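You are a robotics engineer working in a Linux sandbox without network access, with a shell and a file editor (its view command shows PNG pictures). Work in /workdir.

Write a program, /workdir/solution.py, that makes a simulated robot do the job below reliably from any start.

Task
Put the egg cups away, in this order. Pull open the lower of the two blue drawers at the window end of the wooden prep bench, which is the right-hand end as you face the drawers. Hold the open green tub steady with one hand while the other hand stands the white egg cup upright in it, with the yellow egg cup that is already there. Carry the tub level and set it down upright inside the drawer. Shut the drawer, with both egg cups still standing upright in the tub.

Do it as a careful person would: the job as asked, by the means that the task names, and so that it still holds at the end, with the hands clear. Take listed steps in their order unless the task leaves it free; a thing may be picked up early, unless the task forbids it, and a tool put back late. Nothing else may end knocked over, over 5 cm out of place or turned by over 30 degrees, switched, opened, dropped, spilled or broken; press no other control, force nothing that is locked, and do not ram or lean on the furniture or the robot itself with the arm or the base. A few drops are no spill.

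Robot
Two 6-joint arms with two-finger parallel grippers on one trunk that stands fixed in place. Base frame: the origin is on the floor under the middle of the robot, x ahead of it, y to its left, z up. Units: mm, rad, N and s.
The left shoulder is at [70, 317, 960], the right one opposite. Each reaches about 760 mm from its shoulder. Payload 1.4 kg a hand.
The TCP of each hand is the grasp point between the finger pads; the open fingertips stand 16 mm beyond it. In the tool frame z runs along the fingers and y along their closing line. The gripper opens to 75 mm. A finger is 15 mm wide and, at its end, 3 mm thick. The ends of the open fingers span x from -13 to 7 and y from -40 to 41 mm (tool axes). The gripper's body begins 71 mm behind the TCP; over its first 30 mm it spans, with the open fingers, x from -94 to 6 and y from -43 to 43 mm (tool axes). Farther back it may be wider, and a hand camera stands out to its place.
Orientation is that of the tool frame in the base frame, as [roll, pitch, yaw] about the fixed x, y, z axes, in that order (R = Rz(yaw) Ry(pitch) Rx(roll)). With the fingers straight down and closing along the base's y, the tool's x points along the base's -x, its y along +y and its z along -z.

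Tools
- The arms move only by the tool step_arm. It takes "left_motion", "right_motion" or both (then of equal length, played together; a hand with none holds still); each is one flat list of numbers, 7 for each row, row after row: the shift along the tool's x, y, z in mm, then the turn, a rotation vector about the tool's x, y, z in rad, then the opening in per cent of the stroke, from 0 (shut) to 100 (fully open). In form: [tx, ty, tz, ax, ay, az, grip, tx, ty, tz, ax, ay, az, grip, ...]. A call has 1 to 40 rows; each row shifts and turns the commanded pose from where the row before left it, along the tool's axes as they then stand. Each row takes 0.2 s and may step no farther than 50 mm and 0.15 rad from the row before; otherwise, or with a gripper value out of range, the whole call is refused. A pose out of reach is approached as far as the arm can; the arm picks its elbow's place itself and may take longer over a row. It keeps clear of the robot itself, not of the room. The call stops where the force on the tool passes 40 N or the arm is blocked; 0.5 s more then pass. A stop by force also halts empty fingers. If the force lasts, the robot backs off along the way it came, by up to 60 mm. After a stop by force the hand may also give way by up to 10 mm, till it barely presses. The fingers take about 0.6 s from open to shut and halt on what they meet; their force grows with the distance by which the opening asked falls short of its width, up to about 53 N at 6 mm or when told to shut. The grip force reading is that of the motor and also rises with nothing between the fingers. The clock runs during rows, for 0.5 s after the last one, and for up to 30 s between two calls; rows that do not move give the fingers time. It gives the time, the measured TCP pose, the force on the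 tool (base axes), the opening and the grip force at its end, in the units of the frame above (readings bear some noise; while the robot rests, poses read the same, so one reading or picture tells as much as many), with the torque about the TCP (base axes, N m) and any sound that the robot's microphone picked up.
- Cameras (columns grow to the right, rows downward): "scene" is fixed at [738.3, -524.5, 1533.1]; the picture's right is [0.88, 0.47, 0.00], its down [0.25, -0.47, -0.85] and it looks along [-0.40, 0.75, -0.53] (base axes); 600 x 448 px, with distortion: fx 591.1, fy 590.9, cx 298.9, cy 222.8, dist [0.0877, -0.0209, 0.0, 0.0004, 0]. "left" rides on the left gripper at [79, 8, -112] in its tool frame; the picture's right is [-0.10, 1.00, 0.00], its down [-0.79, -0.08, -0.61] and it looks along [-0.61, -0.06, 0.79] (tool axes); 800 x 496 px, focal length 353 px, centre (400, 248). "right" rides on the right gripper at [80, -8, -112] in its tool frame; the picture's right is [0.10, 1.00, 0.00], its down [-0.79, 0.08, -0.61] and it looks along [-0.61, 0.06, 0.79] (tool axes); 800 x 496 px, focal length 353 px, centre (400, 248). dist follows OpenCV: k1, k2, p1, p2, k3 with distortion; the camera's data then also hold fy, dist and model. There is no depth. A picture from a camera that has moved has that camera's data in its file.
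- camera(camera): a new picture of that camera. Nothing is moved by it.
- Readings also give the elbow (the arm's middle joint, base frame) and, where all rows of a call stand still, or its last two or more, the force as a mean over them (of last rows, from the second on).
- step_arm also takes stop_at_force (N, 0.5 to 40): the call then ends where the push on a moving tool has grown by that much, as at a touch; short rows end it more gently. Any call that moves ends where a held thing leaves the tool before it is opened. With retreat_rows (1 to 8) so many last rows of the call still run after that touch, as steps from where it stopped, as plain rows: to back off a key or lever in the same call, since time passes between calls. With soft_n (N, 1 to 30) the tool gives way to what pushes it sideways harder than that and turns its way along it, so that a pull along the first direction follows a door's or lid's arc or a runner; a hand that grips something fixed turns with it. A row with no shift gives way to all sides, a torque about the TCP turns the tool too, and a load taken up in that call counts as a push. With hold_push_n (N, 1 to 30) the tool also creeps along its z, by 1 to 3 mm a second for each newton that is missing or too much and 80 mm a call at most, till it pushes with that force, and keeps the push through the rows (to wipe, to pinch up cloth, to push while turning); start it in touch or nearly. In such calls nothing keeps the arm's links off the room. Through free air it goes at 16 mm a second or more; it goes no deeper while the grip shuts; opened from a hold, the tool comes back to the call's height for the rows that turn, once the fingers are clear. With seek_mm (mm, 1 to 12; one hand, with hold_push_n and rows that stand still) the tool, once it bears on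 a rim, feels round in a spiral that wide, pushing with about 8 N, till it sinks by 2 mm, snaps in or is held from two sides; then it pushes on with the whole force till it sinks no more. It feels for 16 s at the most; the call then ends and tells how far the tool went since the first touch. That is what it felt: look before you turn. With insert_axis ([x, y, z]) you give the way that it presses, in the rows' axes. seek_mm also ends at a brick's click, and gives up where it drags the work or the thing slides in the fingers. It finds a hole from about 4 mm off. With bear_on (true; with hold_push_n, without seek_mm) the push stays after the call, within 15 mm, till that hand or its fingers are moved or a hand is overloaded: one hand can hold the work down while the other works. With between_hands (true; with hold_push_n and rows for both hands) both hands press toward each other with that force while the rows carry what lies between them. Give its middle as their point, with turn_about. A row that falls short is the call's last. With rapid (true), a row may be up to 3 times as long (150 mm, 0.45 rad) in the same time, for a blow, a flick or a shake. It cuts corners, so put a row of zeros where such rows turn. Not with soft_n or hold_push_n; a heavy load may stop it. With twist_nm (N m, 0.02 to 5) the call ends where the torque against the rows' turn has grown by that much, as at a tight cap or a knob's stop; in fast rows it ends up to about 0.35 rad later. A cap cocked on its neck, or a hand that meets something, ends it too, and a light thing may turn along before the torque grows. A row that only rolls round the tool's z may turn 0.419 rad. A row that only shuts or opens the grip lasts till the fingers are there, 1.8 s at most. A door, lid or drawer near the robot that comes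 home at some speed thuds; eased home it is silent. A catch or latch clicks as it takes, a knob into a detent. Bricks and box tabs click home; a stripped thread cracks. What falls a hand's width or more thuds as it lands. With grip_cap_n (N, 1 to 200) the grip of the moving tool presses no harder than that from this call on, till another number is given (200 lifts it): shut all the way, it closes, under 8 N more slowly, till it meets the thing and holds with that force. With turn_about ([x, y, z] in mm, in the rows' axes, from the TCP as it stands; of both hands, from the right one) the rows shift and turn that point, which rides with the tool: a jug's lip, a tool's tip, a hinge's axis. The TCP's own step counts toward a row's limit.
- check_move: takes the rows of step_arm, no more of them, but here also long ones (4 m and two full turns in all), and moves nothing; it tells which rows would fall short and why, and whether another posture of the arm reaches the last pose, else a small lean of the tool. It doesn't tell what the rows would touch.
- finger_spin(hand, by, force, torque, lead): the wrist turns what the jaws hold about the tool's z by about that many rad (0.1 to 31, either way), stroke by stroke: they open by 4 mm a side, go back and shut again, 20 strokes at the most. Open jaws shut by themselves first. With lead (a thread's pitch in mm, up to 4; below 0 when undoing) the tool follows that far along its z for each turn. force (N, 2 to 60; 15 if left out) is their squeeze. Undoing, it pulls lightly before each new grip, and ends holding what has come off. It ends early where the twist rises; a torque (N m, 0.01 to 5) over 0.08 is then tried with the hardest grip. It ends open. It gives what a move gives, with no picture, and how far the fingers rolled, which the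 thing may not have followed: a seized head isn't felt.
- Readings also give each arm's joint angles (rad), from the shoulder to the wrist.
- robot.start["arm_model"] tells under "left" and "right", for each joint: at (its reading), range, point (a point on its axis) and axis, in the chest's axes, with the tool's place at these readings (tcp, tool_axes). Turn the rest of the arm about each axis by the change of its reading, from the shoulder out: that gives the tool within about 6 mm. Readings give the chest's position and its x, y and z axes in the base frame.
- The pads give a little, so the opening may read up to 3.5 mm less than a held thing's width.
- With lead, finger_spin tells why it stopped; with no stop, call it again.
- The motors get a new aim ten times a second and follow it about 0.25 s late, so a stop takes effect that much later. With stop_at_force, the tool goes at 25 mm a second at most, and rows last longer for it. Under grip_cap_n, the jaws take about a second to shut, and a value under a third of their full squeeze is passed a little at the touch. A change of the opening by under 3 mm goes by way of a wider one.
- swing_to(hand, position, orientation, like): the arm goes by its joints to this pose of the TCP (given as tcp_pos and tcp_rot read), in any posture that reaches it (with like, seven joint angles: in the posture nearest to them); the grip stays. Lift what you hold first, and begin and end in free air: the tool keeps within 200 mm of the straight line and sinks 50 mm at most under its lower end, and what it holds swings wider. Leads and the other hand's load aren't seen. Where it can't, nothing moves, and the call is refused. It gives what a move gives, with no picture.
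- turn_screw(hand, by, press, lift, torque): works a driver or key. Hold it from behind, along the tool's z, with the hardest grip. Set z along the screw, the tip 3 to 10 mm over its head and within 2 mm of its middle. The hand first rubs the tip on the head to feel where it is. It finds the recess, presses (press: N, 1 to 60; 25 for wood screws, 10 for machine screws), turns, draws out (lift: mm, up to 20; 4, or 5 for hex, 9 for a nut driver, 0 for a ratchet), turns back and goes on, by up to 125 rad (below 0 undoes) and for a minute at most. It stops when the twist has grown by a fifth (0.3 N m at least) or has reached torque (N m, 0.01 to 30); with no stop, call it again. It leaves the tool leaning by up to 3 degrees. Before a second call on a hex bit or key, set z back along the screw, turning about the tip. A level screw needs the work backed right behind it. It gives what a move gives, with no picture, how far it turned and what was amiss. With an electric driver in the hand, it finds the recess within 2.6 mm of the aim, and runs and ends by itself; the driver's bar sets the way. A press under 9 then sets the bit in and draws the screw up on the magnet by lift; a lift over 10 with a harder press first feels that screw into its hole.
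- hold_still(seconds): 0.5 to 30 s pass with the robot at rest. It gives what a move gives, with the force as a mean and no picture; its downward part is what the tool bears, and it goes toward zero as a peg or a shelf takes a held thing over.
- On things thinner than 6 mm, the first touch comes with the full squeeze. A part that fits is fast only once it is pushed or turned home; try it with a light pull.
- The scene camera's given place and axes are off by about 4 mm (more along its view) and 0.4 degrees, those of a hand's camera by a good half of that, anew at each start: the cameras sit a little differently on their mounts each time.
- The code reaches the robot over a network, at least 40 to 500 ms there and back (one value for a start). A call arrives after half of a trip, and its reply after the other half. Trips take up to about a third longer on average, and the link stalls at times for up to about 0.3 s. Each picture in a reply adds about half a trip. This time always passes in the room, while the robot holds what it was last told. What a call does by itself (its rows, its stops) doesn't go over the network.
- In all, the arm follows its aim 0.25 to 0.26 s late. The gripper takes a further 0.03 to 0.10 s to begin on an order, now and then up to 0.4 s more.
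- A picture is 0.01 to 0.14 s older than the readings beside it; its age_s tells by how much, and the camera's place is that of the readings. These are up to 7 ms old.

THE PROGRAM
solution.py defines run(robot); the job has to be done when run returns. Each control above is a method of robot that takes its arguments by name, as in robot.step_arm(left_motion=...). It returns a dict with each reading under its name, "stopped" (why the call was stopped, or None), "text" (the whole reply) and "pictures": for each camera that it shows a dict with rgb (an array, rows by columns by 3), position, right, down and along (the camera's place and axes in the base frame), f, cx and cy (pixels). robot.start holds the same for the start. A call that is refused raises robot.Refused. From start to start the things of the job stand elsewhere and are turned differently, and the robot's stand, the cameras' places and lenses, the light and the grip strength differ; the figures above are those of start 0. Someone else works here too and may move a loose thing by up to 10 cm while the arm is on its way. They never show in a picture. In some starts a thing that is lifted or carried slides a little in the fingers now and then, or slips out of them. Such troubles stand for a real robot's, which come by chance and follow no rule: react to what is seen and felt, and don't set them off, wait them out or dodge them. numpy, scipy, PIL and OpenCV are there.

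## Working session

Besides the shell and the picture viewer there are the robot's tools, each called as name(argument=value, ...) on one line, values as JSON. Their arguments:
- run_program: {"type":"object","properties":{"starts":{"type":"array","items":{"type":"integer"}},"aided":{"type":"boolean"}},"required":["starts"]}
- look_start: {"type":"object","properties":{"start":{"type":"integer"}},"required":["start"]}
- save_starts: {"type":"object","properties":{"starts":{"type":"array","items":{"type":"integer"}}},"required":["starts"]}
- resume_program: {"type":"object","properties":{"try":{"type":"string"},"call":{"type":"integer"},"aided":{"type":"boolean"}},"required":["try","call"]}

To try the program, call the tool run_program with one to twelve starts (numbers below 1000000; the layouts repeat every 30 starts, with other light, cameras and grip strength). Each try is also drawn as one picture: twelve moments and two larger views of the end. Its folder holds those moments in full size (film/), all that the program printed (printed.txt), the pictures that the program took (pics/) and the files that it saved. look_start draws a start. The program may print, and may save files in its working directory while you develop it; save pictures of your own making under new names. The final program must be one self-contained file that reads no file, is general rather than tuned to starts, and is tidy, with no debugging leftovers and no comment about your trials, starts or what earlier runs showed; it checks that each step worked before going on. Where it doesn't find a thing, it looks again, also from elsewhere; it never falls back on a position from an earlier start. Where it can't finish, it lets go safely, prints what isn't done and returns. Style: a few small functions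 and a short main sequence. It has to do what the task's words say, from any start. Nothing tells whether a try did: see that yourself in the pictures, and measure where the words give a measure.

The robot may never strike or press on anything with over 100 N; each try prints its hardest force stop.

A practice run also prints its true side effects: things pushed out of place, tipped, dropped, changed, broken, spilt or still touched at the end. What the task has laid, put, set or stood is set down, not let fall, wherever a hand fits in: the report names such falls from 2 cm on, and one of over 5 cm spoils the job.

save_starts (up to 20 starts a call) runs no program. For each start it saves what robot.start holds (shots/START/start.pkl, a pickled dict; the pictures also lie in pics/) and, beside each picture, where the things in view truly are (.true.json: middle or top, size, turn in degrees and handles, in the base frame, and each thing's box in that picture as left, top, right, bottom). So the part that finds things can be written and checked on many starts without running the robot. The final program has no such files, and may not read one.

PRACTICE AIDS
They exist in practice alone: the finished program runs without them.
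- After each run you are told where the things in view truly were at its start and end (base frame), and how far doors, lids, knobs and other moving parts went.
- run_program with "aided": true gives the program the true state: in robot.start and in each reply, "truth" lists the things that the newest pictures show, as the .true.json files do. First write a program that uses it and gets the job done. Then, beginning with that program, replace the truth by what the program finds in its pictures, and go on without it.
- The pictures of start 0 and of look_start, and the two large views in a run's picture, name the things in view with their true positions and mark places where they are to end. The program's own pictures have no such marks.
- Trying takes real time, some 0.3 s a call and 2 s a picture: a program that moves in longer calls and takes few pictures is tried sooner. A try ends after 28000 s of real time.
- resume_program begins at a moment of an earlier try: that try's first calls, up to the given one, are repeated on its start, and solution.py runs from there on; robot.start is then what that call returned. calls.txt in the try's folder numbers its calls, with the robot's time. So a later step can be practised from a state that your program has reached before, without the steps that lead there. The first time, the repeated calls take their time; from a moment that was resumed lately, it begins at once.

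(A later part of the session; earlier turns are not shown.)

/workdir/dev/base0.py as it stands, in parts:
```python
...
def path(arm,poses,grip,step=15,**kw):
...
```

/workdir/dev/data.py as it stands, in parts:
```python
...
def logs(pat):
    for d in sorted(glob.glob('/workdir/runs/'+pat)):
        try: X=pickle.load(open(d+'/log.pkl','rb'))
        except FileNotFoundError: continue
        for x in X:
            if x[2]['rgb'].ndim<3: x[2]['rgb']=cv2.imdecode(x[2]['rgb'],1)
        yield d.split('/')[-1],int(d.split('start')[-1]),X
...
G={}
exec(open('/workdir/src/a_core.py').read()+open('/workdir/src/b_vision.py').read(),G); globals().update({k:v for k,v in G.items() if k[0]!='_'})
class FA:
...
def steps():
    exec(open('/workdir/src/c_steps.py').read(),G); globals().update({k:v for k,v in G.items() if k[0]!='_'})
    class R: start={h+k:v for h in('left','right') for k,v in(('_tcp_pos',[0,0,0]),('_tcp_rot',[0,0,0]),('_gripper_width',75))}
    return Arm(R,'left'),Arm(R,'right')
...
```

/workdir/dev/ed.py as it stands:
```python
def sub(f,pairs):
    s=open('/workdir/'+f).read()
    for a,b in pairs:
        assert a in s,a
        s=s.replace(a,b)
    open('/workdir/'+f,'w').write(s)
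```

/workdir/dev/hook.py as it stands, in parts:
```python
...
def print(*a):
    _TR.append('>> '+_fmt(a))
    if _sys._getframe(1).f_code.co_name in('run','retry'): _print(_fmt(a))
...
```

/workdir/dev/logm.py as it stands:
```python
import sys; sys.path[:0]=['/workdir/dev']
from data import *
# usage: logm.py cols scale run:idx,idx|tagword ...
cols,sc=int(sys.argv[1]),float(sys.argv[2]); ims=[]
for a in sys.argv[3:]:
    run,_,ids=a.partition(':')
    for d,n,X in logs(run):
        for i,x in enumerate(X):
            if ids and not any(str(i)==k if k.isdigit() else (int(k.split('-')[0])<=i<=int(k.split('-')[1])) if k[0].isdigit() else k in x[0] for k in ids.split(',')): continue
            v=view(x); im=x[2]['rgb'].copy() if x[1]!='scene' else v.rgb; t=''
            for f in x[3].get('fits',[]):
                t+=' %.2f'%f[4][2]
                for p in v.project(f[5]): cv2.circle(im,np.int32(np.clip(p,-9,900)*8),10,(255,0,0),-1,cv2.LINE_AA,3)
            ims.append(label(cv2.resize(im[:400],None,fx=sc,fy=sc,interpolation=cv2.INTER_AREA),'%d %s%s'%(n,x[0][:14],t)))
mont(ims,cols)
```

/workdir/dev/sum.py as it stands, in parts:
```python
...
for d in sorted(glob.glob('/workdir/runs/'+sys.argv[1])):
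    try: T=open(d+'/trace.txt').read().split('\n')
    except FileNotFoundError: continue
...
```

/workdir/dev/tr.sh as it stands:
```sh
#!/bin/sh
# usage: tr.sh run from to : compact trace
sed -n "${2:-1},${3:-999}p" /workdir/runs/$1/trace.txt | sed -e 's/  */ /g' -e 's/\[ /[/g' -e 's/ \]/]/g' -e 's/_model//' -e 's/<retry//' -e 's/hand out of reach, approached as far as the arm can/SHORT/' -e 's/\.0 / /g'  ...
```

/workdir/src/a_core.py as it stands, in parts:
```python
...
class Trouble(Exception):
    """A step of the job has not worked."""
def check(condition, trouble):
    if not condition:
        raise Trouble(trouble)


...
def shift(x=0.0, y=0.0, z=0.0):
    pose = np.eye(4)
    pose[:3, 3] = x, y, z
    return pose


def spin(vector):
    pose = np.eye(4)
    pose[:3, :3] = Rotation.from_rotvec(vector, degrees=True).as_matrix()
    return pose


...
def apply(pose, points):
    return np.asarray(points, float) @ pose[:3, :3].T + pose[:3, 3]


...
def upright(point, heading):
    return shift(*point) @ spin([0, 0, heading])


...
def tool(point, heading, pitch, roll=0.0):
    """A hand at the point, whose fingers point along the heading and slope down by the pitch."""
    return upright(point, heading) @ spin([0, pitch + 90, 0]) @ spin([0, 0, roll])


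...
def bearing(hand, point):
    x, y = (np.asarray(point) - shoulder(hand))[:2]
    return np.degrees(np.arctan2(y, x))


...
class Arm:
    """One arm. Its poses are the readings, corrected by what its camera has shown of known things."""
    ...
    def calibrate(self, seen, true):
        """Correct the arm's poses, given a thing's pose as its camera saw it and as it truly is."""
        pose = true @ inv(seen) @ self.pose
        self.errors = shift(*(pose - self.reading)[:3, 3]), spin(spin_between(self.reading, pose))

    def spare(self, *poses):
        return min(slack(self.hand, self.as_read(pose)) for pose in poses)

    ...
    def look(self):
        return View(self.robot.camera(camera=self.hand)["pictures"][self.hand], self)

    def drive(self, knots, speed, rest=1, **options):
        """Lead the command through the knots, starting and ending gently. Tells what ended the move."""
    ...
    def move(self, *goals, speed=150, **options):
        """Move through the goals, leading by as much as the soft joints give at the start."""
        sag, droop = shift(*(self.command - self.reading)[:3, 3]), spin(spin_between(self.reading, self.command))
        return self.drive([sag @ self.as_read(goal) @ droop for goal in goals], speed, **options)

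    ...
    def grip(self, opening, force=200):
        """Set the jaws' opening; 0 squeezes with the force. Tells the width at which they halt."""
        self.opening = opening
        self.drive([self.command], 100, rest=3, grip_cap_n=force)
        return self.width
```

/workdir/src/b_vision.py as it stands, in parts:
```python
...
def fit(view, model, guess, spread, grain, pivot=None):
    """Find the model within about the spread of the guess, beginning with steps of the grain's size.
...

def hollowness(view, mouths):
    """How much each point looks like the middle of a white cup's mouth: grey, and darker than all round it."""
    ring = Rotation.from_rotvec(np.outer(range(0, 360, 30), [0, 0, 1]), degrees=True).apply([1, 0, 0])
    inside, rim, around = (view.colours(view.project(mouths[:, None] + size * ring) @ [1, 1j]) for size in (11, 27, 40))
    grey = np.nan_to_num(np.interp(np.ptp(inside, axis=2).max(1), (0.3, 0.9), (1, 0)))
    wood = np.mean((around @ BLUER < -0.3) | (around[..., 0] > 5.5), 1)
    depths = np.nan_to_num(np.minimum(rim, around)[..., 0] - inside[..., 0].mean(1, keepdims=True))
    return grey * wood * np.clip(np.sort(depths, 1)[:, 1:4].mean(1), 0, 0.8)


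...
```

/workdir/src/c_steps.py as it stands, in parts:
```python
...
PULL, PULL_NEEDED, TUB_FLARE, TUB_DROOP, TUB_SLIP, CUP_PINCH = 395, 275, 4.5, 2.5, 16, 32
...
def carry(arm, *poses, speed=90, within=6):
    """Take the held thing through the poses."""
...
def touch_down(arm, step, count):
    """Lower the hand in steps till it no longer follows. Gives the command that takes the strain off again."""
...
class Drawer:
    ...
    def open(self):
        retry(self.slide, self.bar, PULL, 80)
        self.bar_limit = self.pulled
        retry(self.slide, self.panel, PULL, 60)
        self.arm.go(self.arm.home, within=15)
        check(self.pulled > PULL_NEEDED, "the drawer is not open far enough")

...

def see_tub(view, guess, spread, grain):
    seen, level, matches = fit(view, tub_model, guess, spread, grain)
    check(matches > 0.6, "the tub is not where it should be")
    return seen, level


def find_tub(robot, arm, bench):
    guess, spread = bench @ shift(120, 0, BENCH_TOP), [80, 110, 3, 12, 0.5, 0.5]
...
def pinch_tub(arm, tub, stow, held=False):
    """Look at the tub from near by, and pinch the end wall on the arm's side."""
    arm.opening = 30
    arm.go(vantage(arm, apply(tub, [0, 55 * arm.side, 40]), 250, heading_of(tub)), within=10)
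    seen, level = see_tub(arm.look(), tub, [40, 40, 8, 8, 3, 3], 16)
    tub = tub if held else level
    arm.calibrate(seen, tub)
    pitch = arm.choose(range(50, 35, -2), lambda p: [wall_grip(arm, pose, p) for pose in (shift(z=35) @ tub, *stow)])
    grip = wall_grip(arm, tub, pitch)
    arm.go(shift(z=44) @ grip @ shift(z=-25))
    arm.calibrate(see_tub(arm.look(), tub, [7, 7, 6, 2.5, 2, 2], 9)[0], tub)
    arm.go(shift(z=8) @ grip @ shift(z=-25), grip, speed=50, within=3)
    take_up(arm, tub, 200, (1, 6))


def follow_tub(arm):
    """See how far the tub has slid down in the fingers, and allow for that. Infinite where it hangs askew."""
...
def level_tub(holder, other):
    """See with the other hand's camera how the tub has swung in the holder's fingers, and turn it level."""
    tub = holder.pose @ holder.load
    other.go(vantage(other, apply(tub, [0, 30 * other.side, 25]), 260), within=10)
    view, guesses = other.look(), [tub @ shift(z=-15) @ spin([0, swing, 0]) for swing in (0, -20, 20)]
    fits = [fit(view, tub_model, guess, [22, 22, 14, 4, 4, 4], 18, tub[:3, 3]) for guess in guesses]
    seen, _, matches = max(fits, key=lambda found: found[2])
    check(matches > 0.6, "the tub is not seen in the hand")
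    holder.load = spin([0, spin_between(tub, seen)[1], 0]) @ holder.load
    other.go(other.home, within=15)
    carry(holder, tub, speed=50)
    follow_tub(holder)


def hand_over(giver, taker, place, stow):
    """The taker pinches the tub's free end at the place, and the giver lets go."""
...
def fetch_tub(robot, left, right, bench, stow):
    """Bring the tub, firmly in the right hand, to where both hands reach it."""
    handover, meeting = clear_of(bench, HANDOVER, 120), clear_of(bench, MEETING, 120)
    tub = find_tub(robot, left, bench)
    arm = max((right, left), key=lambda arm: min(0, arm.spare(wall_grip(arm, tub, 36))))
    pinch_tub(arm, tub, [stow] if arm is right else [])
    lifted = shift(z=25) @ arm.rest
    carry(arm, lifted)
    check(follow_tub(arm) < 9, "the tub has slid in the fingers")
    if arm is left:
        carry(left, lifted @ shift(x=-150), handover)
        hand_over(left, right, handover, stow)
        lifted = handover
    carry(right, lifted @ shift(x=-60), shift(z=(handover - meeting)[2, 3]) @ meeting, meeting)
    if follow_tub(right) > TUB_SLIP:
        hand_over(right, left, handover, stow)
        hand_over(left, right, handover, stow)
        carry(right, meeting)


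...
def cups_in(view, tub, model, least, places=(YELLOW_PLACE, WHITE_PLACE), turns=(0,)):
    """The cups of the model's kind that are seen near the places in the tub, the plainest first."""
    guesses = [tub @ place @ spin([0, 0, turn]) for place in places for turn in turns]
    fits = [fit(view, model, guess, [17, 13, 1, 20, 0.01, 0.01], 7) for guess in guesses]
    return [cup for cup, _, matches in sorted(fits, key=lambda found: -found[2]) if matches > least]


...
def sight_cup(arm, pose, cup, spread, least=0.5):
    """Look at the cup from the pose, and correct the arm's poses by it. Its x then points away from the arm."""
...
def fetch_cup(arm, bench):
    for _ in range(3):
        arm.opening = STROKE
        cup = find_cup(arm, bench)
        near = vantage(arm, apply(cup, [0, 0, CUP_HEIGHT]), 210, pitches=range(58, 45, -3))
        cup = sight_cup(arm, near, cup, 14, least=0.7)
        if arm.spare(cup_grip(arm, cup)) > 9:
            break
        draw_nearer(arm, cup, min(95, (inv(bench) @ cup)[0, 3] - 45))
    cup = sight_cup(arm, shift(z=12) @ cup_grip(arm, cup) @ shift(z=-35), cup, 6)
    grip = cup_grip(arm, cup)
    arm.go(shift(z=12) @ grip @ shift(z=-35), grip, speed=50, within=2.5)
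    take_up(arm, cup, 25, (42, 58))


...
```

View /workdir/dev/m.png

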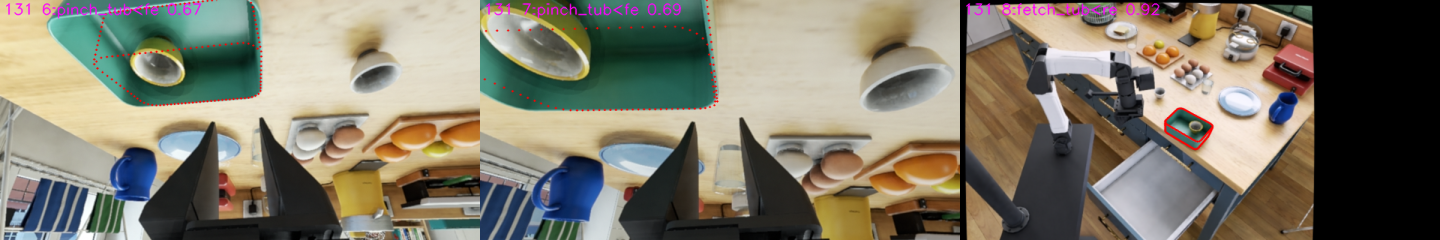

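```bash
cd /workdir && cat > dev/z42.py <<'E'
import sys,pickle,glob,collections,numpy as np
D=collections.defaultdict(list)
for d in [r for p in('01[7-9]','027','028','029','033','036') for r in glob.glob('/workdir/runs/%s_*'%p)]:
    for x in pickle.load(open(d+'/log.pkl','rb')):
        for f in x[3].get('fits',[])[:1]:
            if f[0]!='cup_model': D[f[0],x[0].split(':')[1].replace('<g','').replace('<retry',''),f[2][0]].append(round(float(f[4][2]),2))
for k,v in sorted(D.items()): print(k,len(v),sorted(v)[:7])
E
python dev/z42.py
```

```text
('bench_model', 'find_bench', 70) 116 [0.76, 0.78, 0.8, 0.8, 0.8, 0.81, 0.82]
('bench_model', 'sight<slide', 14) 56 [0.83, 0.84, 0.84, 0.85, 0.85, 0.86, 0.86]
('bench_model', 'sight<take_hold', 14) 116 [0.71, 0.71, 0.72, 0.72, 0.72, 0.73, 0.73]
('panel_model', 'measure<take_hold', 25) 128 [0.83, 0.85, 0.86, 0.89, 0.91, 0.92, 0.93]
('panel_model', 'measure<take_hold', 30) 42 [0.3, 0.32, 0.34, 0.38, 0.46, 0.59, 0.59]
('tub_model', 'check_cups<stand_cup', 18) 39 [0.85, 0.85, 0.85, 0.85, 0.85, 0.85, 0.86]
('tub_model', 'check_cups<stow_tub', 18) 39 [0.93, 0.94, 0.94, 0.95, 0.95, 0.96, 0.96]
('tub_model', 'fetch_tub', 80) 61 [0.7, 0.83, 0.91, 0.92, 0.92, 0.92, 0.93]
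('tub_model', 'follow_tub', 9) 2 [0.54, 0.64]
('tub_model', 'follow_tub<fetch_tub', 6) 17 [0.63, 0.65, 0.65, 0.65, 0.8, 0.86, 0.87]
('tub_model', 'follow_tub<fetch_tub', 9) 81 [0.72, 0.78, 0.79, 0.82, 0.84, 0.86, 0.86]
('tub_model', 'follow_tub<hand_over', 9) 14 [0.51, 0.64, 0.75, 0.83, 0.86, 0.88, 0.9]
('tub_model', 'follow_tub<level_tub', 9) 2 [0.97, 0.98]
('tub_model', 'follow_tub<stand_cup', 6) 19 [0.57, 0.57, 0.57, 0.59, 0.59, 0.61, 0.61]
('tub_model', 'follow_tub<stand_cup', 9) 16 [0.3, 0.49, 0.51, 0.51, 0.54, 0.82, 0.84]
('tub_model', 'follow_tub<stow_tub', 6) 13 [0.42, 0.62, 0.64, 0.65, 0.65, 0.65, 0.89]
('tub_model', 'follow_tub<stow_tub', 9) 45 [0.85, 0.87, 0.88, 0.89, 0.89, 0.9, 0.9]
('tub_model', 'level_tub<hand_over', 22) 2 [0.96, 0.96]
('tub_model', 'look_into<check_cups', 18) 20 [0.86, 0.92, 0.95, 0.97, 0.99, 0.99, 0.99]
('tub_model', 'look_into<enexpr>', 18) 8 [0.88, 0.88, 0.89, 0.9, 0.9, 0.91, 0.91]
('tub_model', 'look_into<stand_cup', 18) 12 [0.83, 0.83, 0.86, 0.87, 0.87, 0.87, 0.88]
('tub_model', 'pinch_tub<fetch_tub', 7) 67 [0.69, 0.78, 0.83, 0.86, 0.87, 0.88, 0.88]
('tub_model', 'pinch_tub<fetch_tub', 40) 68 [0.58, 0.67, 0.83, 0.86, 0.87, 0.89, 0.89]
('tub_model', 'pinch_tub<hand_over', 7) 14 [0.73, 0.82, 0.86, 0.87, 0.9, 0.9, 0.91]
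('tub_model', 'pinch_tub<hand_over', 40) 14 [0.82, 0.83, 0.84, 0.84, 0.85, 0.85, 0.87]
('tub_model', 'stand_cup', 12) 58 [0.74, 0.78, 0.78, 0.78, 0.79, 0.79, 0.79]
('tub_model', 'stand_cup', 22) 80 [0.5, 0.5, 0.5, 0.51, 0.53, 0.83, 0.86]
```

```bash
cd /workdir && python - <<'E'
import sys; sys.path[:0]=['dev']
from ed import sub
sub('src/c_steps.py',[
('''def see_tub(view, guess, spread, grain):
    seen, level, matches = fit(view, tub_model, guess, spread, grain)
    check(matches > 0.6, "the tub is not where it should be")
    return seen, level


''',''),
("apply(tub, [0, 55 * arm.side, 40]), 250","apply(tub, [-25, 55 * arm.side, 40]), 250"),
('''    view, guesses = other.look(), [tub @ shift(z=-15) @ spin([0, swing, 0]) for swing in (0, -20, 20)]
    fits = [fit(view, tub_model, guess, [22, 22, 14, 4, 4, 4], 18, tub[:3, 3]) for guess in guesses]
    seen, _, matches = max(fits, key=lambda found: found[2])
''','''    view, guesses = other.look(), [tub @ shift(z=-15) @ spin([0, swing, 0]) for swing in (0, -20, 20)]
    seen, _, matches = ranked(fit(view, tub_model, guess, [22, 22, 14, 4, 4, 4], 18, tub[:3, 3]) for guess in guesses)[0]
'''),
('''    fits = [fit(view, model, guess, [17, 13, 1, 20, 0.01, 0.01], 7) for guess in guesses]
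    return [cup for cup, _, matches in sorted(fits, key=lambda found: -found[2]) if matches > least]
''','''    fits = ranked(fit(view, model, guess, [17, 13, 1, 20, 0.01, 0.01], 7) for guess in guesses)
    return [cup for cup, _, matches in fits if matches > least]
'''),
])
sub('src/b_vision.py',[
('''def hollowness(view''','''def ranked(fits):
    return sorted(fits, key=lambda found: -found[2])


def see_tub(view, guess, spread, grain):
    """The tub near the guess: as seen, and as it stands level."""
    seen, level, matches = ranked(fit(view, tub_model, guess, spread, size) for size in (grain, 0.6 * grain))[0]
    check(matches > 0.65, "the tub is not where it should be")
    return seen, level


def hollowness(view'''),
])
E
awk 'length>120{print FILENAME":"FNR": "length}' src/*.py; sed -n '/^def level_tub/,/^def hand_over/p' src/c_steps.py
```

```text
src/c_steps.py:236: 121
def level_tub(holder, other):
    """See with the other hand's camera how the tub has swung in the holder's fingers, and turn it level."""
    tub = holder.pose @ holder.load
    other.go(vantage(other, apply(tub, [0, 30 * other.side, 25]), 260), within=10)
    view, guesses = other.look(), [tub @ shift(z=-15) @ spin([0, swing, 0]) for swing in (0, -20, 20)]
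    seen, _, matches = ranked(fit(view, tub_model, guess, [22, 22, 14, 4, 4, 4], 18, tub[:3, 3]) for guess in guesses)[0]
    check(matches > 0.6, "the tub is not seen in the hand")
    holder.load = spin([0, spin_between(tub, seen)[1], 0]) @ holder.load
    other.go(other.home, within=15)
    carry(holder, tub, speed=50)
    follow_tub(holder)


def hand_over(giver, taker, place, stow):
```

```bash
cd /workdir && python - <<'E'
import sys; sys.path[:0]=['dev']
from ed import sub
sub('src/c_steps.py',[
('''    seen, _, matches = ranked(fit(view, tub_model, guess, [22, 22, 14, 4, 4, 4], 18, tub[:3, 3]) for guess in guesses)[0]
''','''    fits = [fit(view, tub_model, guess, [22, 22, 14, 4, 4, 4], 18, tub[:3, 3]) for guess in guesses]
    seen, _, matches = ranked(fits)[0]
'''),
('''    if follow_tub(right) > TUB_SLIP:
        hand_over(right, left, handover, stow)
        hand_over(left, right, handover, stow)
        carry(right, meeting)
''','''    for _ in range(3):
        if follow_tub(right) < TUB_SLIP:
            return
        hand_over(right, left, handover, stow)
        hand_over(left, right, handover, stow)
        carry(right, meeting)
    raise Trouble("the tub keeps sliding in the fingers")
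'''),
])
E
sh dev/mk.sh; sed -i 's/if m:=re.match(r.\\s+fit (\\w+)_model q (\\S+).,l): o.append/if (m:=re.match(r"\\s+fit (\\w+)_model q (\\S+)",l)) and m[1] in("bench","panel") and float(m[2])>.7: pass\n        elif m: o.append/' dev/sum.py; python dev/sum.py 036_start161 | cut -c1-200
```

```text
036_start161 P363 F-1 P381 t93 t58 <<Trying again: the tub is not where it should be>> t92 t96 t90 t78 S-1 t88 S-2 t94 t93 t90 S-0 t87 c64 L1.3 c68 L1.4 c66 L0.9 t84 t83 cy88 [-4 47 4] t90 S-0 t99 cy+
```

run_program(starts=[191,221,170,171,172,173,174,175,176,177,178,179], aided=true)

```text
start 191: the program ran to its end; ended at 268 s after 125 calls; force stops 0; side effects: none; picture: runs/037_start191/film.png
truly, at the start (base frame, mm): fourth lower bench drawer from the left middle [681.0, 467.0, 619.0], slid to 0.0 (shut 0.0, open 405.0); egg cup middle [458.0, 583.0, 898.0], turned 92.0 degrees; laundry pod tub middle [566.0, 382.0, 907.0], turned 135.0 degrees; pod tub top [566.0, 382.0, 884.0], turned 135.0 degrees; third upper bench drawer from the left middle [374.0, 775.0, 754.0], slid to 0.0 (shut 0.0, open 405.0); third lower bench drawer from the left middle [374.0, 774.0, 619.0], slid to -0.0 (shut 0.0, open 405.0); egg middle [557.0, 723.0, 913.0], turned -39.0 degrees; orange half middle [484.0, 849.0, 911.0], turned 135.0 degrees
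truly, at the end (base frame, mm): fourth lower bench drawer from the left middle [681.0, 467.0, 619.0], slid to -0.0 (shut 0.0, open 405.0)
truly, parts that move: fourth lower bench drawer from the left slides from 0 (shut) to 405 (open) mm: 0 at the start, 0 to 379.7 on the way, -0 at the end; third upper bench drawer from the left slides from 0 (shut) to 405 (open) mm: 0 at the start, 0 to 0 on the way, 0 at the end; third lower bench drawer from the left slides from 0 (shut) to 405 (open) mm: -0 at the start, -0 to -0 on the way, -0 at the end; fourth upper bench drawer from the left slides from 0 (shut) to 405 (open) mm: 0 at the start, 0 to 0 on the way, 0 at the end

start 221: the program ran to its end; ended at 312 s after 124 calls; force stops 0; side effects: none; picture: runs/037_start221/film.png
truly, at the start (base frame, mm): fourth lower bench drawer from the left middle [681.0, 467.0, 619.0], slid to 0.0 (shut 0.0, open 405.0); egg cup middle [458.0, 583.0, 898.0], turned 92.0 degrees; laundry pod tub middle [566.0, 382.0, 907.0], turned 135.0 degrees; pod tub top [566.0, 382.0, 884.0], turned 135.0 degrees; third upper bench drawer from the left middle [374.0, 775.0, 754.0], slid to 0.0 (shut 0.0, open 405.0); third lower bench drawer from the left middle [374.0, 774.0, 619.0], slid to -0.0 (shut 0.0, open 405.0); egg middle [557.0, 723.0, 913.0], turned -39.0 degrees; orange half middle [484.0, 849.0, 911.0], turned 135.0 degrees
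truly, at the end (base frame, mm): fourth lower bench drawer from the left middle [681.0, 467.0, 619.0], slid to 0.0 (shut 0.0, open 405.0)
truly, parts that move: fourth lower bench drawer from the left slides from 0 (shut) to 405 (open) mm: 0 at the start, 0 to 381.9 on the way, 0 at the end; third upper bench drawer from the left slides from 0 (shut) to 405 (open) mm: 0 at the start, 0 to 0 on the way, 0 at the end; third lower bench drawer from the left slides from 0 (shut) to 405 (open) mm: -0 at the start, -0 to -0 on the way, -0 at the end; fourth upper bench drawer from the left slides from 0 (shut) to 405 (open) mm: 0 at the start, 0 to 0 on the way, 0 at the end

start 170: the program ran to its end; ended at 235 s after 109 calls; force stops 0; side effects: none; picture: runs/037_start170/film.png
truly, at the start (base frame, mm): fourth lower bench drawer from the left middle [762.0, -151.0, 619.0], slid to 0.0 (shut 0.0, open 405.0); egg cup middle [690.0, 78.0, 898.0], turned -122.0 degrees; laundry pod tub middle [620.0, -130.0, 907.0], turned 90.0 degrees; pod tub top [620.0, -130.0, 884.0], turned 90.0 degrees; egg cup middle [635.0, -155.0, 902.0], turned 90.0 degrees; third upper bench drawer from the left middle [763.0, 283.0, 754.0], slid to 0.0 (shut 0.0, open 405.0); fourth upper bench drawer from the left middle [763.0, -151.0, 754.0], slid to 0.0 (shut 0.0, open 405.0)
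truly, at the end (base frame, mm): fourth lower bench drawer from the left middle [762.0, -151.0, 619.0], slid to 0.5 (shut 0.0, open 405.0); egg cup middle [810.0, -129.0, 620.0], turned 179.0 degrees; laundry pod tub middle [812.0, -169.0, 625.0], turned 91.0 degrees
truly, parts that move: fourth lower bench drawer from the left slides from 0 (shut) to 405 (open) mm: 0 at the start, 0 to 348.2 on the way, 0.5 at the end; third upper bench drawer from the left slides from 0 (shut) to 405 (open) mm: 0 at the start, 0 to 0 on the way, 0 at the end; fourth upper bench drawer from the left slides from 0 (shut) to 405 (open) mm: 0 at the start, 0 to 0 on the way, 0 at the end

start 171: the program ran to its end; ended at 336 s after 161 calls; force stops 0; side effects: ramekin tipped; picture: runs/037_start171/film.png
truly, at the start (base frame, mm): fourth lower bench drawer from the left middle [762.0, -101.0, 619.0], slid to 0.0 (shut 0.0, open 405.0); egg cup middle [764.0, 63.0, 898.0], turned 165.0 degrees; laundry pod tub middle [620.0, -80.0, 907.0], turned 90.0 degrees; pod tub top [620.0, -80.0, 884.0], turned 90.0 degrees; egg cup middle [635.0, -105.0, 902.0], turned 90.0 degrees; third upper bench drawer from the left middle [763.0, 333.0, 754.0], slid to 0.0 (shut 0.0, open 405.0); fourth upper bench drawer from the left middle [763.0, -101.0, 754.0], slid to 0.0 (shut 0.0, open 405.0)
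truly, at the end (base frame, mm): fourth lower bench drawer from the left middle [402.0, -101.0, 619.0], slid to 359.8 (shut 0.0, open 405.0); egg cup middle [704.0, 78.0, 898.0], turned -19.0 degrees; laundry pod tub middle [617.0, -78.0, 907.0], turned 89.0 degrees; pod tub top [617.0, -78.0, 884.0], turned 89.0 degrees; fourth lower bench drawer from the left top [458.0, -101.0, 598.0], turned -90.0 degrees; egg cup middle [632.0, -102.0, 902.0], turned 89.0 degrees
truly, parts that move: fourth lower bench drawer from the left slides from 0 (shut) to 405 (open) mm: 0 at the start, 0 to 359.8 on the way, 359.8 at the end; third upper bench drawer from the left slides from 0 (shut) to 405 (open) mm: 0 at the start, 0 to 0 on the way, 0 at the end; fourth upper bench drawer from the left slides from 0 (shut) to 405 (open) mm: 0 at the start, 0 to 0 on the way, 0 at the end
Trying again: the white egg cup is not where it was
Trying again: the white egg cup is not where it was
Trying again: the white egg cup is not where it was
Trying again: the white egg cup is not where it was
Stopped: the white egg cup is not where it was. Not done: standing the egg cup in the tub, stowing the tub, shutting the drawer.

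start 172: the program ran to its end; ended at 252 s after 107 calls; force stops 0; side effects: none; picture: runs/037_start172/film.png
truly, at the start (base frame, mm): fourth lower bench drawer from the left middle [712.0, -51.0, 619.0], slid to 0.0 (shut 0.0, open 405.0); egg cup middle [678.0, 206.0, 898.0], turned -90.0 degrees; laundry pod tub middle [570.0, -30.0, 907.0], turned 90.0 degrees; pod tub top [570.0, -30.0, 884.0], turned 90.0 degrees; egg cup middle [585.0, -55.0, 902.0], turned 90.0 degrees; third upper bench drawer from the left middle [713.0, 383.0, 754.0], slid to 0.0 (shut 0.0, open 405.0); egg middle [805.0, 217.0, 913.0], turned -84.0 degrees; third lower bench drawer from the left middle [712.0, 383.0, 619.0], slid to -0.0 (shut 0.0, open 405.0); fourth upper bench drawer from the left middle [713.0, -51.0, 754.0], slid to 0.0 (shut 0.0, open 405.0); egg middle [805.0, 147.0, 913.0], turned -82.0 degrees; orange half middle [842.0, 358.0, 911.0], turned 90.0 degrees
truly, at the end (base frame, mm): fourth lower bench drawer from the left middle [712.0, -51.0, 619.0], slid to 0.5 (shut 0.0, open 405.0); egg cup middle [741.0, -25.0, 620.0], turned -159.0 degrees; laundry pod tub middle [736.0, -67.0, 625.0], turned 88.0 degrees
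truly, parts that move: fourth lower bench drawer from the left slides from 0 (shut) to 405 (open) mm: 0 at the start, 0 to 296.6 on the way, 0.5 at the end; third upper bench drawer from the left slides from 0 (shut) to 405 (open) mm: 0 at the start, 0 to 0 on the way, 0 at the end; third lower bench drawer from the left slides from 0 (shut) to 405 (open) mm: -0 at the start, -0 to -0 on the way, -0 at the end; fourth upper bench drawer from the left slides from 0 (shut) to 405 (open) mm: 0 at the start, 0 to 0 on the way, 0 at the end

start 173: the program ran to its end; ended at 248 s after 111 calls; force stops 0; side effects: none; picture: runs/037_start173/film.png
truly, at the start (base frame, mm): fourth lower bench drawer from the left middle [762.0, -101.0, 619.0], slid to 0.0 (shut 0.0, open 405.0); egg cup middle [607.0, 181.0, 898.0], turned 85.0 degrees; laundry pod tub middle [620.0, -80.0, 907.0], turned 90.0 degrees; egg cup middle [635.0, -105.0, 902.0], turned 90.0 degrees; third upper bench drawer from the left middle [763.0, 333.0, 754.0], slid to 0.0 (shut 0.0, open 405.0); fourth upper bench drawer from the left middle [763.0, -101.0, 754.0], slid to 0.0 (shut 0.0, open 405.0)
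truly, at the end (base frame, mm): fourth lower bench drawer from the left middle [762.0, -101.0, 619.0], slid to 0.2 (shut 0.0, open 405.0); egg cup middle [821.0, -74.0, 620.0], turned 22.0 degrees; laundry pod tub middle [818.0, -113.0, 625.0], turned 87.0 degrees
truly, parts that move: fourth lower bench drawer from the left slides from 0 (shut) to 405 (open) mm: 0 at the start, 0 to 324.2 on the way, 0.2 at the end; third upper bench drawer from the left slides from 0 (shut) to 405 (open) mm: 0 at the start, 0 to 0 on the way, 0 at the end; fourth upper bench drawer from the left slides from 0 (shut) to 405 (open) mm: 0 at the start, 0 to 0 on the way, 0 at the end

start 174: the program ran to its end; ended at 256 s after 109 calls; force stops 0; side effects: none; picture: runs/037_start174/film.png
truly, at the start (base frame, mm): fourth lower bench drawer from the left middle [762.0, -151.0, 619.0], slid to 0.0 (shut 0.0, open 405.0); egg cup middle [612.0, 105.0, 898.0], turned 127.0 degrees; laundry pod tub middle [620.0, -130.0, 907.0], turned 90.0 degrees; pod tub top [620.0, -130.0, 884.0], turned 90.0 degrees; egg cup middle [635.0, -155.0, 902.0], turned 90.0 degrees; third upper bench drawer from the left middle [763.0, 283.0, 754.0], slid to 0.0 (shut 0.0, open 405.0); fourth upper bench drawer from the left middle [763.0, -151.0, 754.0], slid to 0.0 (shut 0.0, open 405.0)
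truly, at the end (base frame, mm): fourth lower bench drawer from the left middle [762.0, -151.0, 619.0], slid to 0.5 (shut 0.0, open 405.0); egg cup middle [806.0, -127.0, 620.0], turned 66.0 degrees; laundry pod tub middle [809.0, -171.0, 625.0], turned 90.0 degrees
truly, parts that move: fourth lower bench drawer from the left slides from 0 (shut) to 405 (open) mm: 0 at the start, 0 to 338.1 on the way, 0.5 at the end; third upper bench drawer from the left slides from 0 (shut) to 405 (open) mm: 0 at the start, 0 to 0 on the way, 0 at the end; fourth upper bench drawer from the left slides from 0 (shut) to 405 (open) mm: 0 at the start, 0 to 0 on the way, 0 at the end

start 175: the program ran to its end; ended at 265 s after 108 calls; force stops 0; side effects: none; picture: runs/037_start175/film.png
truly, at the start (base frame, mm): fourth lower bench drawer from the left middle [762.0, -101.0, 619.0], slid to 0.0 (shut 0.0, open 405.0); egg cup middle [679.0, 231.0, 898.0], turned 24.0 degrees; laundry pod tub middle [620.0, -80.0, 907.0], turned 90.0 degrees; pod tub top [620.0, -80.0, 884.0], turned 90.0 degrees; egg cup middle [635.0, -105.0, 902.0], turned 90.0 degrees; third upper bench drawer from the left middle [763.0, 333.0, 754.0], slid to 0.0 (shut 0.0, open 405.0); fourth upper bench drawer from the left middle [763.0, -101.0, 754.0], slid to 0.0 (shut 0.0, open 405.0)
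truly, at the end (base frame, mm): fourth lower bench drawer from the left middle [762.0, -101.0, 619.0], slid to 0.0 (shut 0.0, open 405.0); egg cup middle [813.0, -79.0, 620.0], turned -50.0 degrees; laundry pod tub middle [815.0, -125.0, 625.0], turned 88.0 degrees
truly, parts that move: fourth lower bench drawer from the left slides from 0 (shut) to 405 (open) mm: 0 at the start, 0 to 345.6 on the way, 0 at the end; third upper bench drawer from the left slides from 0 (shut) to 405 (open) mm: 0 at the start, 0 to 0 on the way, 0 at the end; fourth upper bench drawer from the left slides from 0 (shut) to 405 (open) mm: 0 at the start, 0 to 0 on the way, 0 at the end

start 176: the program ran to its end; ended at 263 s after 119 calls; force stops 0; side effects: none; picture: runs/037_start176/film.png
truly, at the start (base frame, mm): fourth lower bench drawer from the left middle [646.0, 503.0, 619.0], slid to 0.0 (shut 0.0, open 405.0); egg cup middle [476.0, 616.0, 898.0], turned 88.0 degrees; laundry pod tub middle [530.0, 417.0, 907.0], turned 135.0 degrees; pod tub top [530.0, 417.0, 884.0], turned 135.0 degrees; third upper bench drawer from the left middle [339.0, 810.0, 754.0], slid to 0.0 (shut 0.0, open 405.0); third lower bench drawer from the left middle [339.0, 810.0, 619.0], slid to -0.0 (shut 0.0, open 405.0); egg middle [522.0, 758.0, 913.0], turned -39.0 degrees; egg cup middle [559.0, 410.0, 902.0], turned 135.0 degrees; orange half middle [448.0, 884.0, 911.0], turned 135.0 degrees; egg middle [571.0, 708.0, 913.0], turned -37.0 degrees
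truly, at the end (base frame, mm): fourth lower bench drawer from the left middle [646.0, 503.0, 619.0], slid to -0.0 (shut 0.0, open 405.0)
truly, parts that move: fourth lower bench drawer from the left slides from 0 (shut) to 405 (open) mm: 0 at the start, 0 to 390.1 on the way, -0 at the end; third upper bench drawer from the left slides from 0 (shut) to 405 (open) mm: 0 at the start, 0 to 0 on the way, 0 at the end; third lower bench drawer from the left slides from 0 (shut) to 405 (open) mm: -0 at the start, -0 to -0 on the way, -0 at the end; fourth upper bench drawer from the left slides from 0 (shut) to 405 (open) mm: 0 at the start, 0 to 0 on the way, 0 at the end

start 177: the program ran to its end; ended at 242 s after 107 calls; force stops 0; side effects: none; picture: runs/037_start177/film.png
truly, at the start (base frame, mm): fourth lower bench drawer from the left middle [712.0, -101.0, 619.0], slid to 0.0 (shut 0.0, open 405.0); egg cup middle [545.0, 137.0, 898.0], turned 119.0 degrees; laundry pod tub middle [570.0, -80.0, 907.0], turned 90.0 degrees; egg cup middle [585.0, -105.0, 902.0], turned 90.0 degrees; third upper bench drawer from the left middle [713.0, 333.0, 754.0], slid to 0.0 (shut 0.0, open 405.0); fourth upper bench drawer from the left middle [713.0, -101.0, 754.0], slid to 0.0 (shut 0.0, open 405.0); third lower bench drawer from the left middle [712.0, 333.0, 619.0], slid to -0.0 (shut 0.0, open 405.0); egg middle [805.0, 167.0, 913.0], turned -84.0 degrees; orange half middle [842.0, 308.0, 911.0], turned 90.0 degrees
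truly, at the end (base frame, mm): fourth lower bench drawer from the left middle [712.0, -101.0, 619.0], slid to -0.0 (shut 0.0, open 405.0); egg cup middle [735.0, -78.0, 620.0], turned 54.0 degrees; laundry pod tub middle [738.0, -122.0, 625.0], turned 90.0 degrees
truly, parts that move: fourth lower bench drawer from the left slides from 0 (shut) to 405 (open) mm: 0 at the start, 0 to 305.9 on the way, -0 at the end; third upper bench drawer from the left slides from 0 (shut) to 405 (open) mm: 0 at the start, 0 to 0 on the way, 0 at the end; fourth upper bench drawer from the left slides from 0 (shut) to 405 (open) mm: 0 at the start, 0 to 0 on the way, 0 at the end; third lower bench drawer from the left slides from 0 (shut) to 405 (open) mm: -0 at the start, -0 to -0 on the way, -0 at the end

start 178: the program ran to its end; ended at 288 s after 120 calls; force stops 0; side effects: none; picture: runs/037_start178/film.png
truly, at the start (base frame, mm): fourth lower bench drawer from the left middle [762.0, -151.0, 619.0], slid to 0.0 (shut 0.0, open 405.0); egg cup middle [638.0, 166.0, 898.0], turned -170.0 degrees; laundry pod tub middle [620.0, -130.0, 907.0], turned 90.0 degrees; pod tub top [620.0, -130.0, 884.0], turned 90.0 degrees; egg cup middle [635.0, -155.0, 902.0], turned 90.0 degrees; third upper bench drawer from the left middle [763.0, 283.0, 754.0], slid to 0.0 (shut 0.0, open 405.0); fourth upper bench drawer from the left middle [763.0, -151.0, 754.0], slid to 0.0 (shut 0.0, open 405.0)
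truly, at the end (base frame, mm): fourth lower bench drawer from the left middle [762.0, -151.0, 619.0], slid to 0.2 (shut 0.0, open 405.0); egg cup middle [807.0, -127.0, 620.0], turned 135.0 degrees; laundry pod tub middle [805.0, -171.0, 625.0], turned 87.0 degrees
truly, parts that move: fourth lower bench drawer from the left slides from 0 (shut) to 405 (open) mm: 0 at the start, 0 to 333.3 on the way, 0.2 at the end; third upper bench drawer from the left slides from 0 (shut) to 405 (open) mm: 0 at the start, 0 to 0 on the way, 0 at the end; fourth upper bench drawer from the left slides from 0 (shut) to 405 (open) mm: 0 at the start, 0 to 0 on the way, 0 at the end; third lower bench drawer from the left slides from 0 (shut) to 405 (open) mm: -0 at the start, -0 to -0 on the way, -0 at the end
Trying again: the left hand has missed its grip

start 179: the program ran to its end; ended at 236 s after 106 calls; force stops 0; side effects: none; picture: runs/037_start179/film.png
truly, at the start (base frame, mm): fourth lower bench drawer from the left middle [812.0, -151.0, 619.0], slid to 0.0 (shut 0.0, open 405.0); egg cup middle [648.0, 78.0, 898.0], turned 73.0 degrees; laundry pod tub middle [670.0, -130.0, 907.0], turned 90.0 degrees; pod tub top [670.0, -130.0, 884.0], turned 90.0 degrees; egg cup middle [685.0, -155.0, 902.0], turned 90.0 degrees; third upper bench drawer from the left middle [813.0, 283.0, 754.0], slid to 0.0 (shut 0.0, open 405.0)
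truly, at the end (base frame, mm): fourth lower bench drawer from the left middle [812.0, -151.0, 619.0], slid to 0.4 (shut 0.0, open 405.0); egg cup middle [867.0, -129.0, 620.0], turned 18.0 degrees; laundry pod tub middle [872.0, -172.0, 625.0], turned 90.0 degrees
truly, parts that move: fourth lower bench drawer from the left slides from 0 (shut) to 405 (open) mm: 0 at the start, 0 to 364.7 on the way, 0.4 at the end; third upper bench drawer from the left slides from 0 (shut) to 405 (open) mm: 0 at the start, 0 to 0 on the way, 0 at the end; fourth upper bench drawer from the left slides from 0 (shut) to 405 (open) mm: 0 at the start, 0 to 0 on the way, 0 at the end
```

```bash
cd /workdir && sh dev/tr.sh 037_start171 1 999 150 | sed -n '/pic 11 /,/pic 21 /p' | sed -e 's/lau\[[^]]*\] t[0-9]* y[0-9.]*//' | cut -c1-140 | head -60; python dev/logm.py 3 0.6 '037_start171:11-19'
```

```text
 #45 [pic 11 left] egg[764, 63, 898] t0 y165  egg[438, -17, 835] t0 y130.0
 fit cup q 0.80 seen [769.4 78.9 878.2] head -0 lean 0.2 d [10.4 -5.8 -1.8]
>> like 1.20
 #46 100.6 l go<sight_cup<fetch_cup [578 128 1043] w 74.7 
 #47 [pic 12 left] egg[764, 63, 898] t0 y165  egg[438, -17, 835] t0 y130.0
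 fit cup q 0.79 seen [774.2 71.3 878.7] head -0 lean 0.3 d [3.9 -7.1 -1.3]
>> like 1.19
 #48 102.9 l grip<draw_nearer<fetch_cup [580 127 1043] w 5.7 
 #49 107.3 l go<sight_cup<draw_nearer [740 74 946] w 5.7 
 #50 [pic 13 left] egg[764, 63, 898] t0 y165  egg[438, -17, 835] t0 y130.0
 fit cup q 0.94 seen [776.7 68.4 879.8] head -17.8 lean 1.1 d [1.4 -2.4 -0.2]
>> like 1.31
 #51 110.1 l draw_nearer<fetch_cup<stand_cup [780 62 932] w 5.7 
 #52 111.2 l touch_down<draw_nearer<fetch_cup [780 62 926] w 5.7 
 #53 112.2 l touch_down<draw_nearer<fetch_cup [780 62 921] w 5.7 
 #54 113.2 l touch_down<draw_nearer<fetch_cup [780 62 918] w 5.7 
 #55 114.2 l touch_down<draw_nearer<fetch_cup [781 62 918] w 5.8 
 #56 118.4 l draw_nearer<fetch_cup<stand_cup [691 92 896] w 5.5 
 #57 121.2 l draw_nearer<fetch_cup<stand_cup [688 94 955] w 5.5 
 #58 125.8 l go<find_cup<fetch_cup [465 178 1081] w 74.8 
 #59 [pic 14 left] egg[751, 65, 900] t60 y150  egg[437, -16, 834] t0 y130.0
 fit cup q 0.90 seen [734.5 77.9 881.9] head 0 lean 0.3 d [20.5 -9.3 1.9]
>> like 1.33
 #60 129.3 l go<sight_cup<fetch_cup [604 112 1015] w 74.8 
 #61 130.3 l go<sight_cup<fetch_cup [607 107 1007] w 74.8 
 #62 [pic 15 left] egg[751, 65, 900] t60 y150  egg[437, -16, 834] t0 y130.0
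 fit cup q 0.77 seen [760. 63.4 874.9] head -0 lean 0.3 d [26.7 -15.6 -5.1]
>> like 1.07
 #63 132.6 l grip<draw_nearer<fetch_cup [609 105 1008] w 4.8 
 #64 137.1 l go<sight_cup<draw_nearer [723 65 938] w 4.8 
 #65 [pic 16 left] egg[751, 65, 900] t60 y150  egg[437, -16, 834] t0 y130.0
 fit cup q 0.36 seen [763.7 68.7 878.8] head -18.7 lean 0 d [2.8 5.3 -1.2]
>> like 0.54
 #66 140 l draw_nearer<fetch_cup<stand_cup [770 59 930] w 4.8 
 #67 141 l touch_down<draw_nearer<fetch_cup [770 59 929] w 4.7 
 #68 142 l touch_down<draw_nearer<fetch_cup [772 59 929] w 4.7 
 #69 146.2 l draw_nearer<fetch_cup<stand_cup [682 90 905] w 4.8 
 #70 149 l draw_nearer<fetch_cup<stand_cup [680 91 966] w 4.8 
 #71 153.7 l go<find_cup<fetch_cup [465 179 1074] w 75.1 
 #72 [pic 17 left] egg[704, 78, 898] t180 y-19  egg[437, -16, 834] t0 y130.0
 fit cup q 0.36 seen [819.2 141.8 878.9] head -0 lean 0.5 d [3.6 17.5 -1.1]
>> like 0.43
 fit cup q 0.41 seen [682.1 100.8 886.1] head -0 lean 0.8 d [22.4 -6.8 6.1]
>> like 0.41
 #73 157.1 l go<find_cup<fetch_cup [576 137 1040] w 75.1 
 #74 [pic 18 left] egg[704, 78, 898] t180 y-19  egg[437, -16, 834] t0 y130.0
 fit cup q 0.28 seen [812.4 141.1 881.3] head 0 lean 0.5 d [2.7 22.9 1.3]
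>> like 0.28
 fit cup q 0.29 seen [689.5 95.9 883.5] head -0 lean 0.6 d [23.7 -8.8 3.5]
>> like 0.29
 #75 160.6 l go<find_cup<fetch_cup [470 56 1046] w 75.1 
 #76 [pic 19 left] egg[704, 78, 898] t180 y-19  egg[437, -16, 834] t0 y130.0
 fit cup q 0.49 seen [833.2 101.7 874.6] head 0 lean 0.7 d [-3.6 -10.9 -5.4]
>> like 0.67
 fit cup q 0.28 seen [693.6 93. 894.7] head 0 lean 1.7 d [27.7 -2.7 14.7]
>> like 0.28
 #77 164.9 l go<find_cup<fetch_cup [452 305 1068] w 75.1 
 #78 [pic 20 left] egg[704, 78, 898] t180 y-19  egg[437, -16, 833] t0 y130.0
 fit cup q 0.33 seen [671.7 107. 894.8] head -0 lean 1.6 d [21.1 -12.5 14.8]
>> like 0.36
```

View /workdir/dev/m.png

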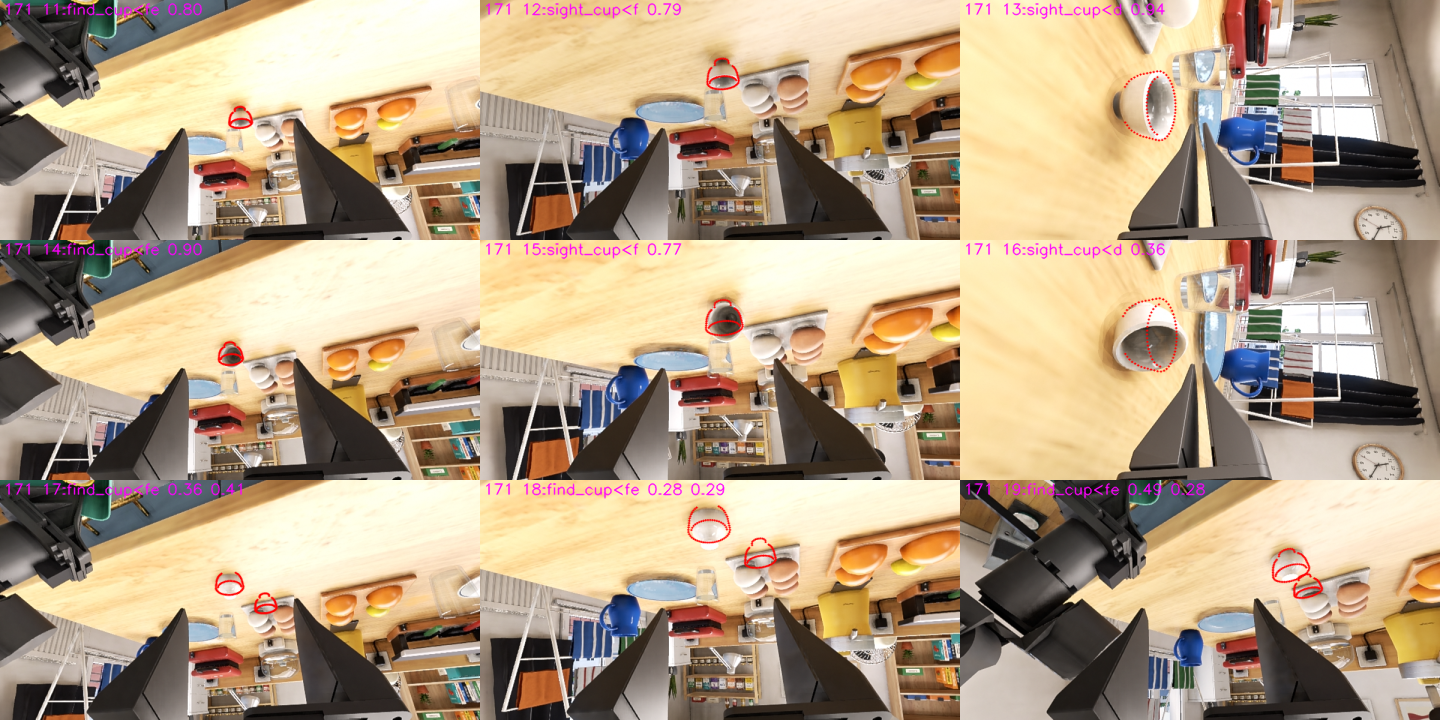

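```bash
cd /workdir && cat > dev/z43.py <<'E'
import sys,re; sys.path[:0]=['/workdir/dev']
from data import *
L,R=steps()
for d in sorted(glob.glob('/workdir/runs/0[1-9]*')):
    try: T=open(d+'/trace.txt').read()
    except FileNotFoundError: continue
    if 'sight_cup<draw_nearer' not in T: continue
    for d_,n,X in logs(d.split('/')[-1]):
        for i,x in enumerate(X[:-1]):
            if 'sight_cup<draw' not in x[0] and 'sight_cup<g' not in x[0]: continue
            seen,level,q=x[3]['fits'][0][4]; a=FA(x); Arm.calibrate(a,seen,level); L.errors=a.errors
            cup=upright(level[:3,3],bearing('left',level[:3,3]))
            sp=[round(L.spare(cup@tool([ah,-2,44],-10,p,90))) for ah,p in((18,16),(14,15),(10,14))]
            part=T.split('[pic %d '%i)[1].split('[pic')[0]
            P=[np.array(m.split(),float) for m in re.findall(r'l (?:touch_down<)?draw_nearer\S* \[([^]]*)\]',part)]
            if len(P)<4: continue
            rel=lambda p:apply(inv(cup),p+a.errors[0][:3,3])
            W=lambda x:[(t['centre'],t['tilt']) for t in x[3]['truth'] if t['name']=='egg cup' and t['centre'][2]>880]
            w0,w1=W(x),W(X[i+1])
            print(d_[:3],n,'q%.2f'%q,'spare',sp,'touch',rel(P[-3]).round(),len(P)-3,'end z',rel(P[-2])[2].round(),w0[0][0][:2],'moved',w1 and round(norm(np.subtract(w0[0][0],w1[0][0]))),w1 and w1[0][1])
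E
python dev/z43.py
```

```text
029 139 q0.70 spare [41, 47, 53] touch [21. -2. 39.] 5 end z 39.0 [742.0, 108.0] moved 91 0
029 141 q0.93 spare [2, 7, 13] touch [14. -3. 46.] 5 end z 45.0 [764.0, 63.0] moved 83 0
029 149 q0.86 spare [64, 70, 75] touch [20. -2. 45.] 3 end z 45.0 [661.0, -12.0] moved 28 0
033 169 q0.76 spare [41, 47, 53] touch [17. -2. 41.] 3 end z 40.0 [742.0, 108.0] moved 90 0
036 158 q0.63 spare [52, 58, 63] touch [19. -0. 39.] 4 end z 39.0 [754.0, 238.0] moved 92 0
037 171 q0.94 spare [6, 11, 16] touch [13. -2. 47.] 4 end z 25.0 [764.0, 63.0] moved 13 60
037 171 q0.36 spare [18, 23, 28] touch [18. -2. 64.] 2 end z 40.0 [751.0, 65.0] moved 49 180
```

```bash
cd /workdir && cat > dev/hd.py <<'E'
class Done(Exception): pass
def draw_nearer(arm, cup, by):
    arm.grip(6); out=[]
    for k,(ahead,pitch) in enumerate(TRIALS):
        rest=tool([ahead,-2,44],-10,pitch,90)
        try: cup=sight_cup(arm, cup@shift(-45,0,30)@tool([18,-2,44],-10,16,90), cup, 12)
        except Trouble: pass
        w=[t for t in arm.robot.truth if t['name']=='egg cup' and t['centre'][2]>880][0]
        out.append('%s t%d |'%([round(c) for c in w['centre'][:2]],w['tilt']))
        if w['tilt']>20 or k==len(TRIALS)-1: break
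        sp=arm.spare(cup@rest)
        a=arm.move(cup@shift(-6,0,22)@rest, cup@shift(z=14)@rest, speed=50)
        touch_down(arm,[0,0,-6],8); p=(inv(cup)@arm.pose)[:3,3].round().astype(int)
        arm.drive([shift(*-35*cup[:3,0])@arm.command],35)
        if k: arm.drive([shift(*35*cup[:3,0])@arm.command],35)
        else: cup=cup@shift(-28)
        arm.move(shift(z=50)@arm.pose,speed=50)
        out.append('(%d,%d) sp%d %s %s ->'%(ahead,pitch,sp,a[0],p))
    _print(*out); raise Done
_run0=run
def run(robot):
    try: _run0(robot)
    except Done: pass
E
(cat src/a_core.py src/b_vision.py src/c_steps.py dev/hd.py; echo "TRIALS=[(18,12),(14,12),(10,12),(6,12),(2,12),(0,0)]"; cat dev/hook.py) > solution.py
```

```text
(no output)
```

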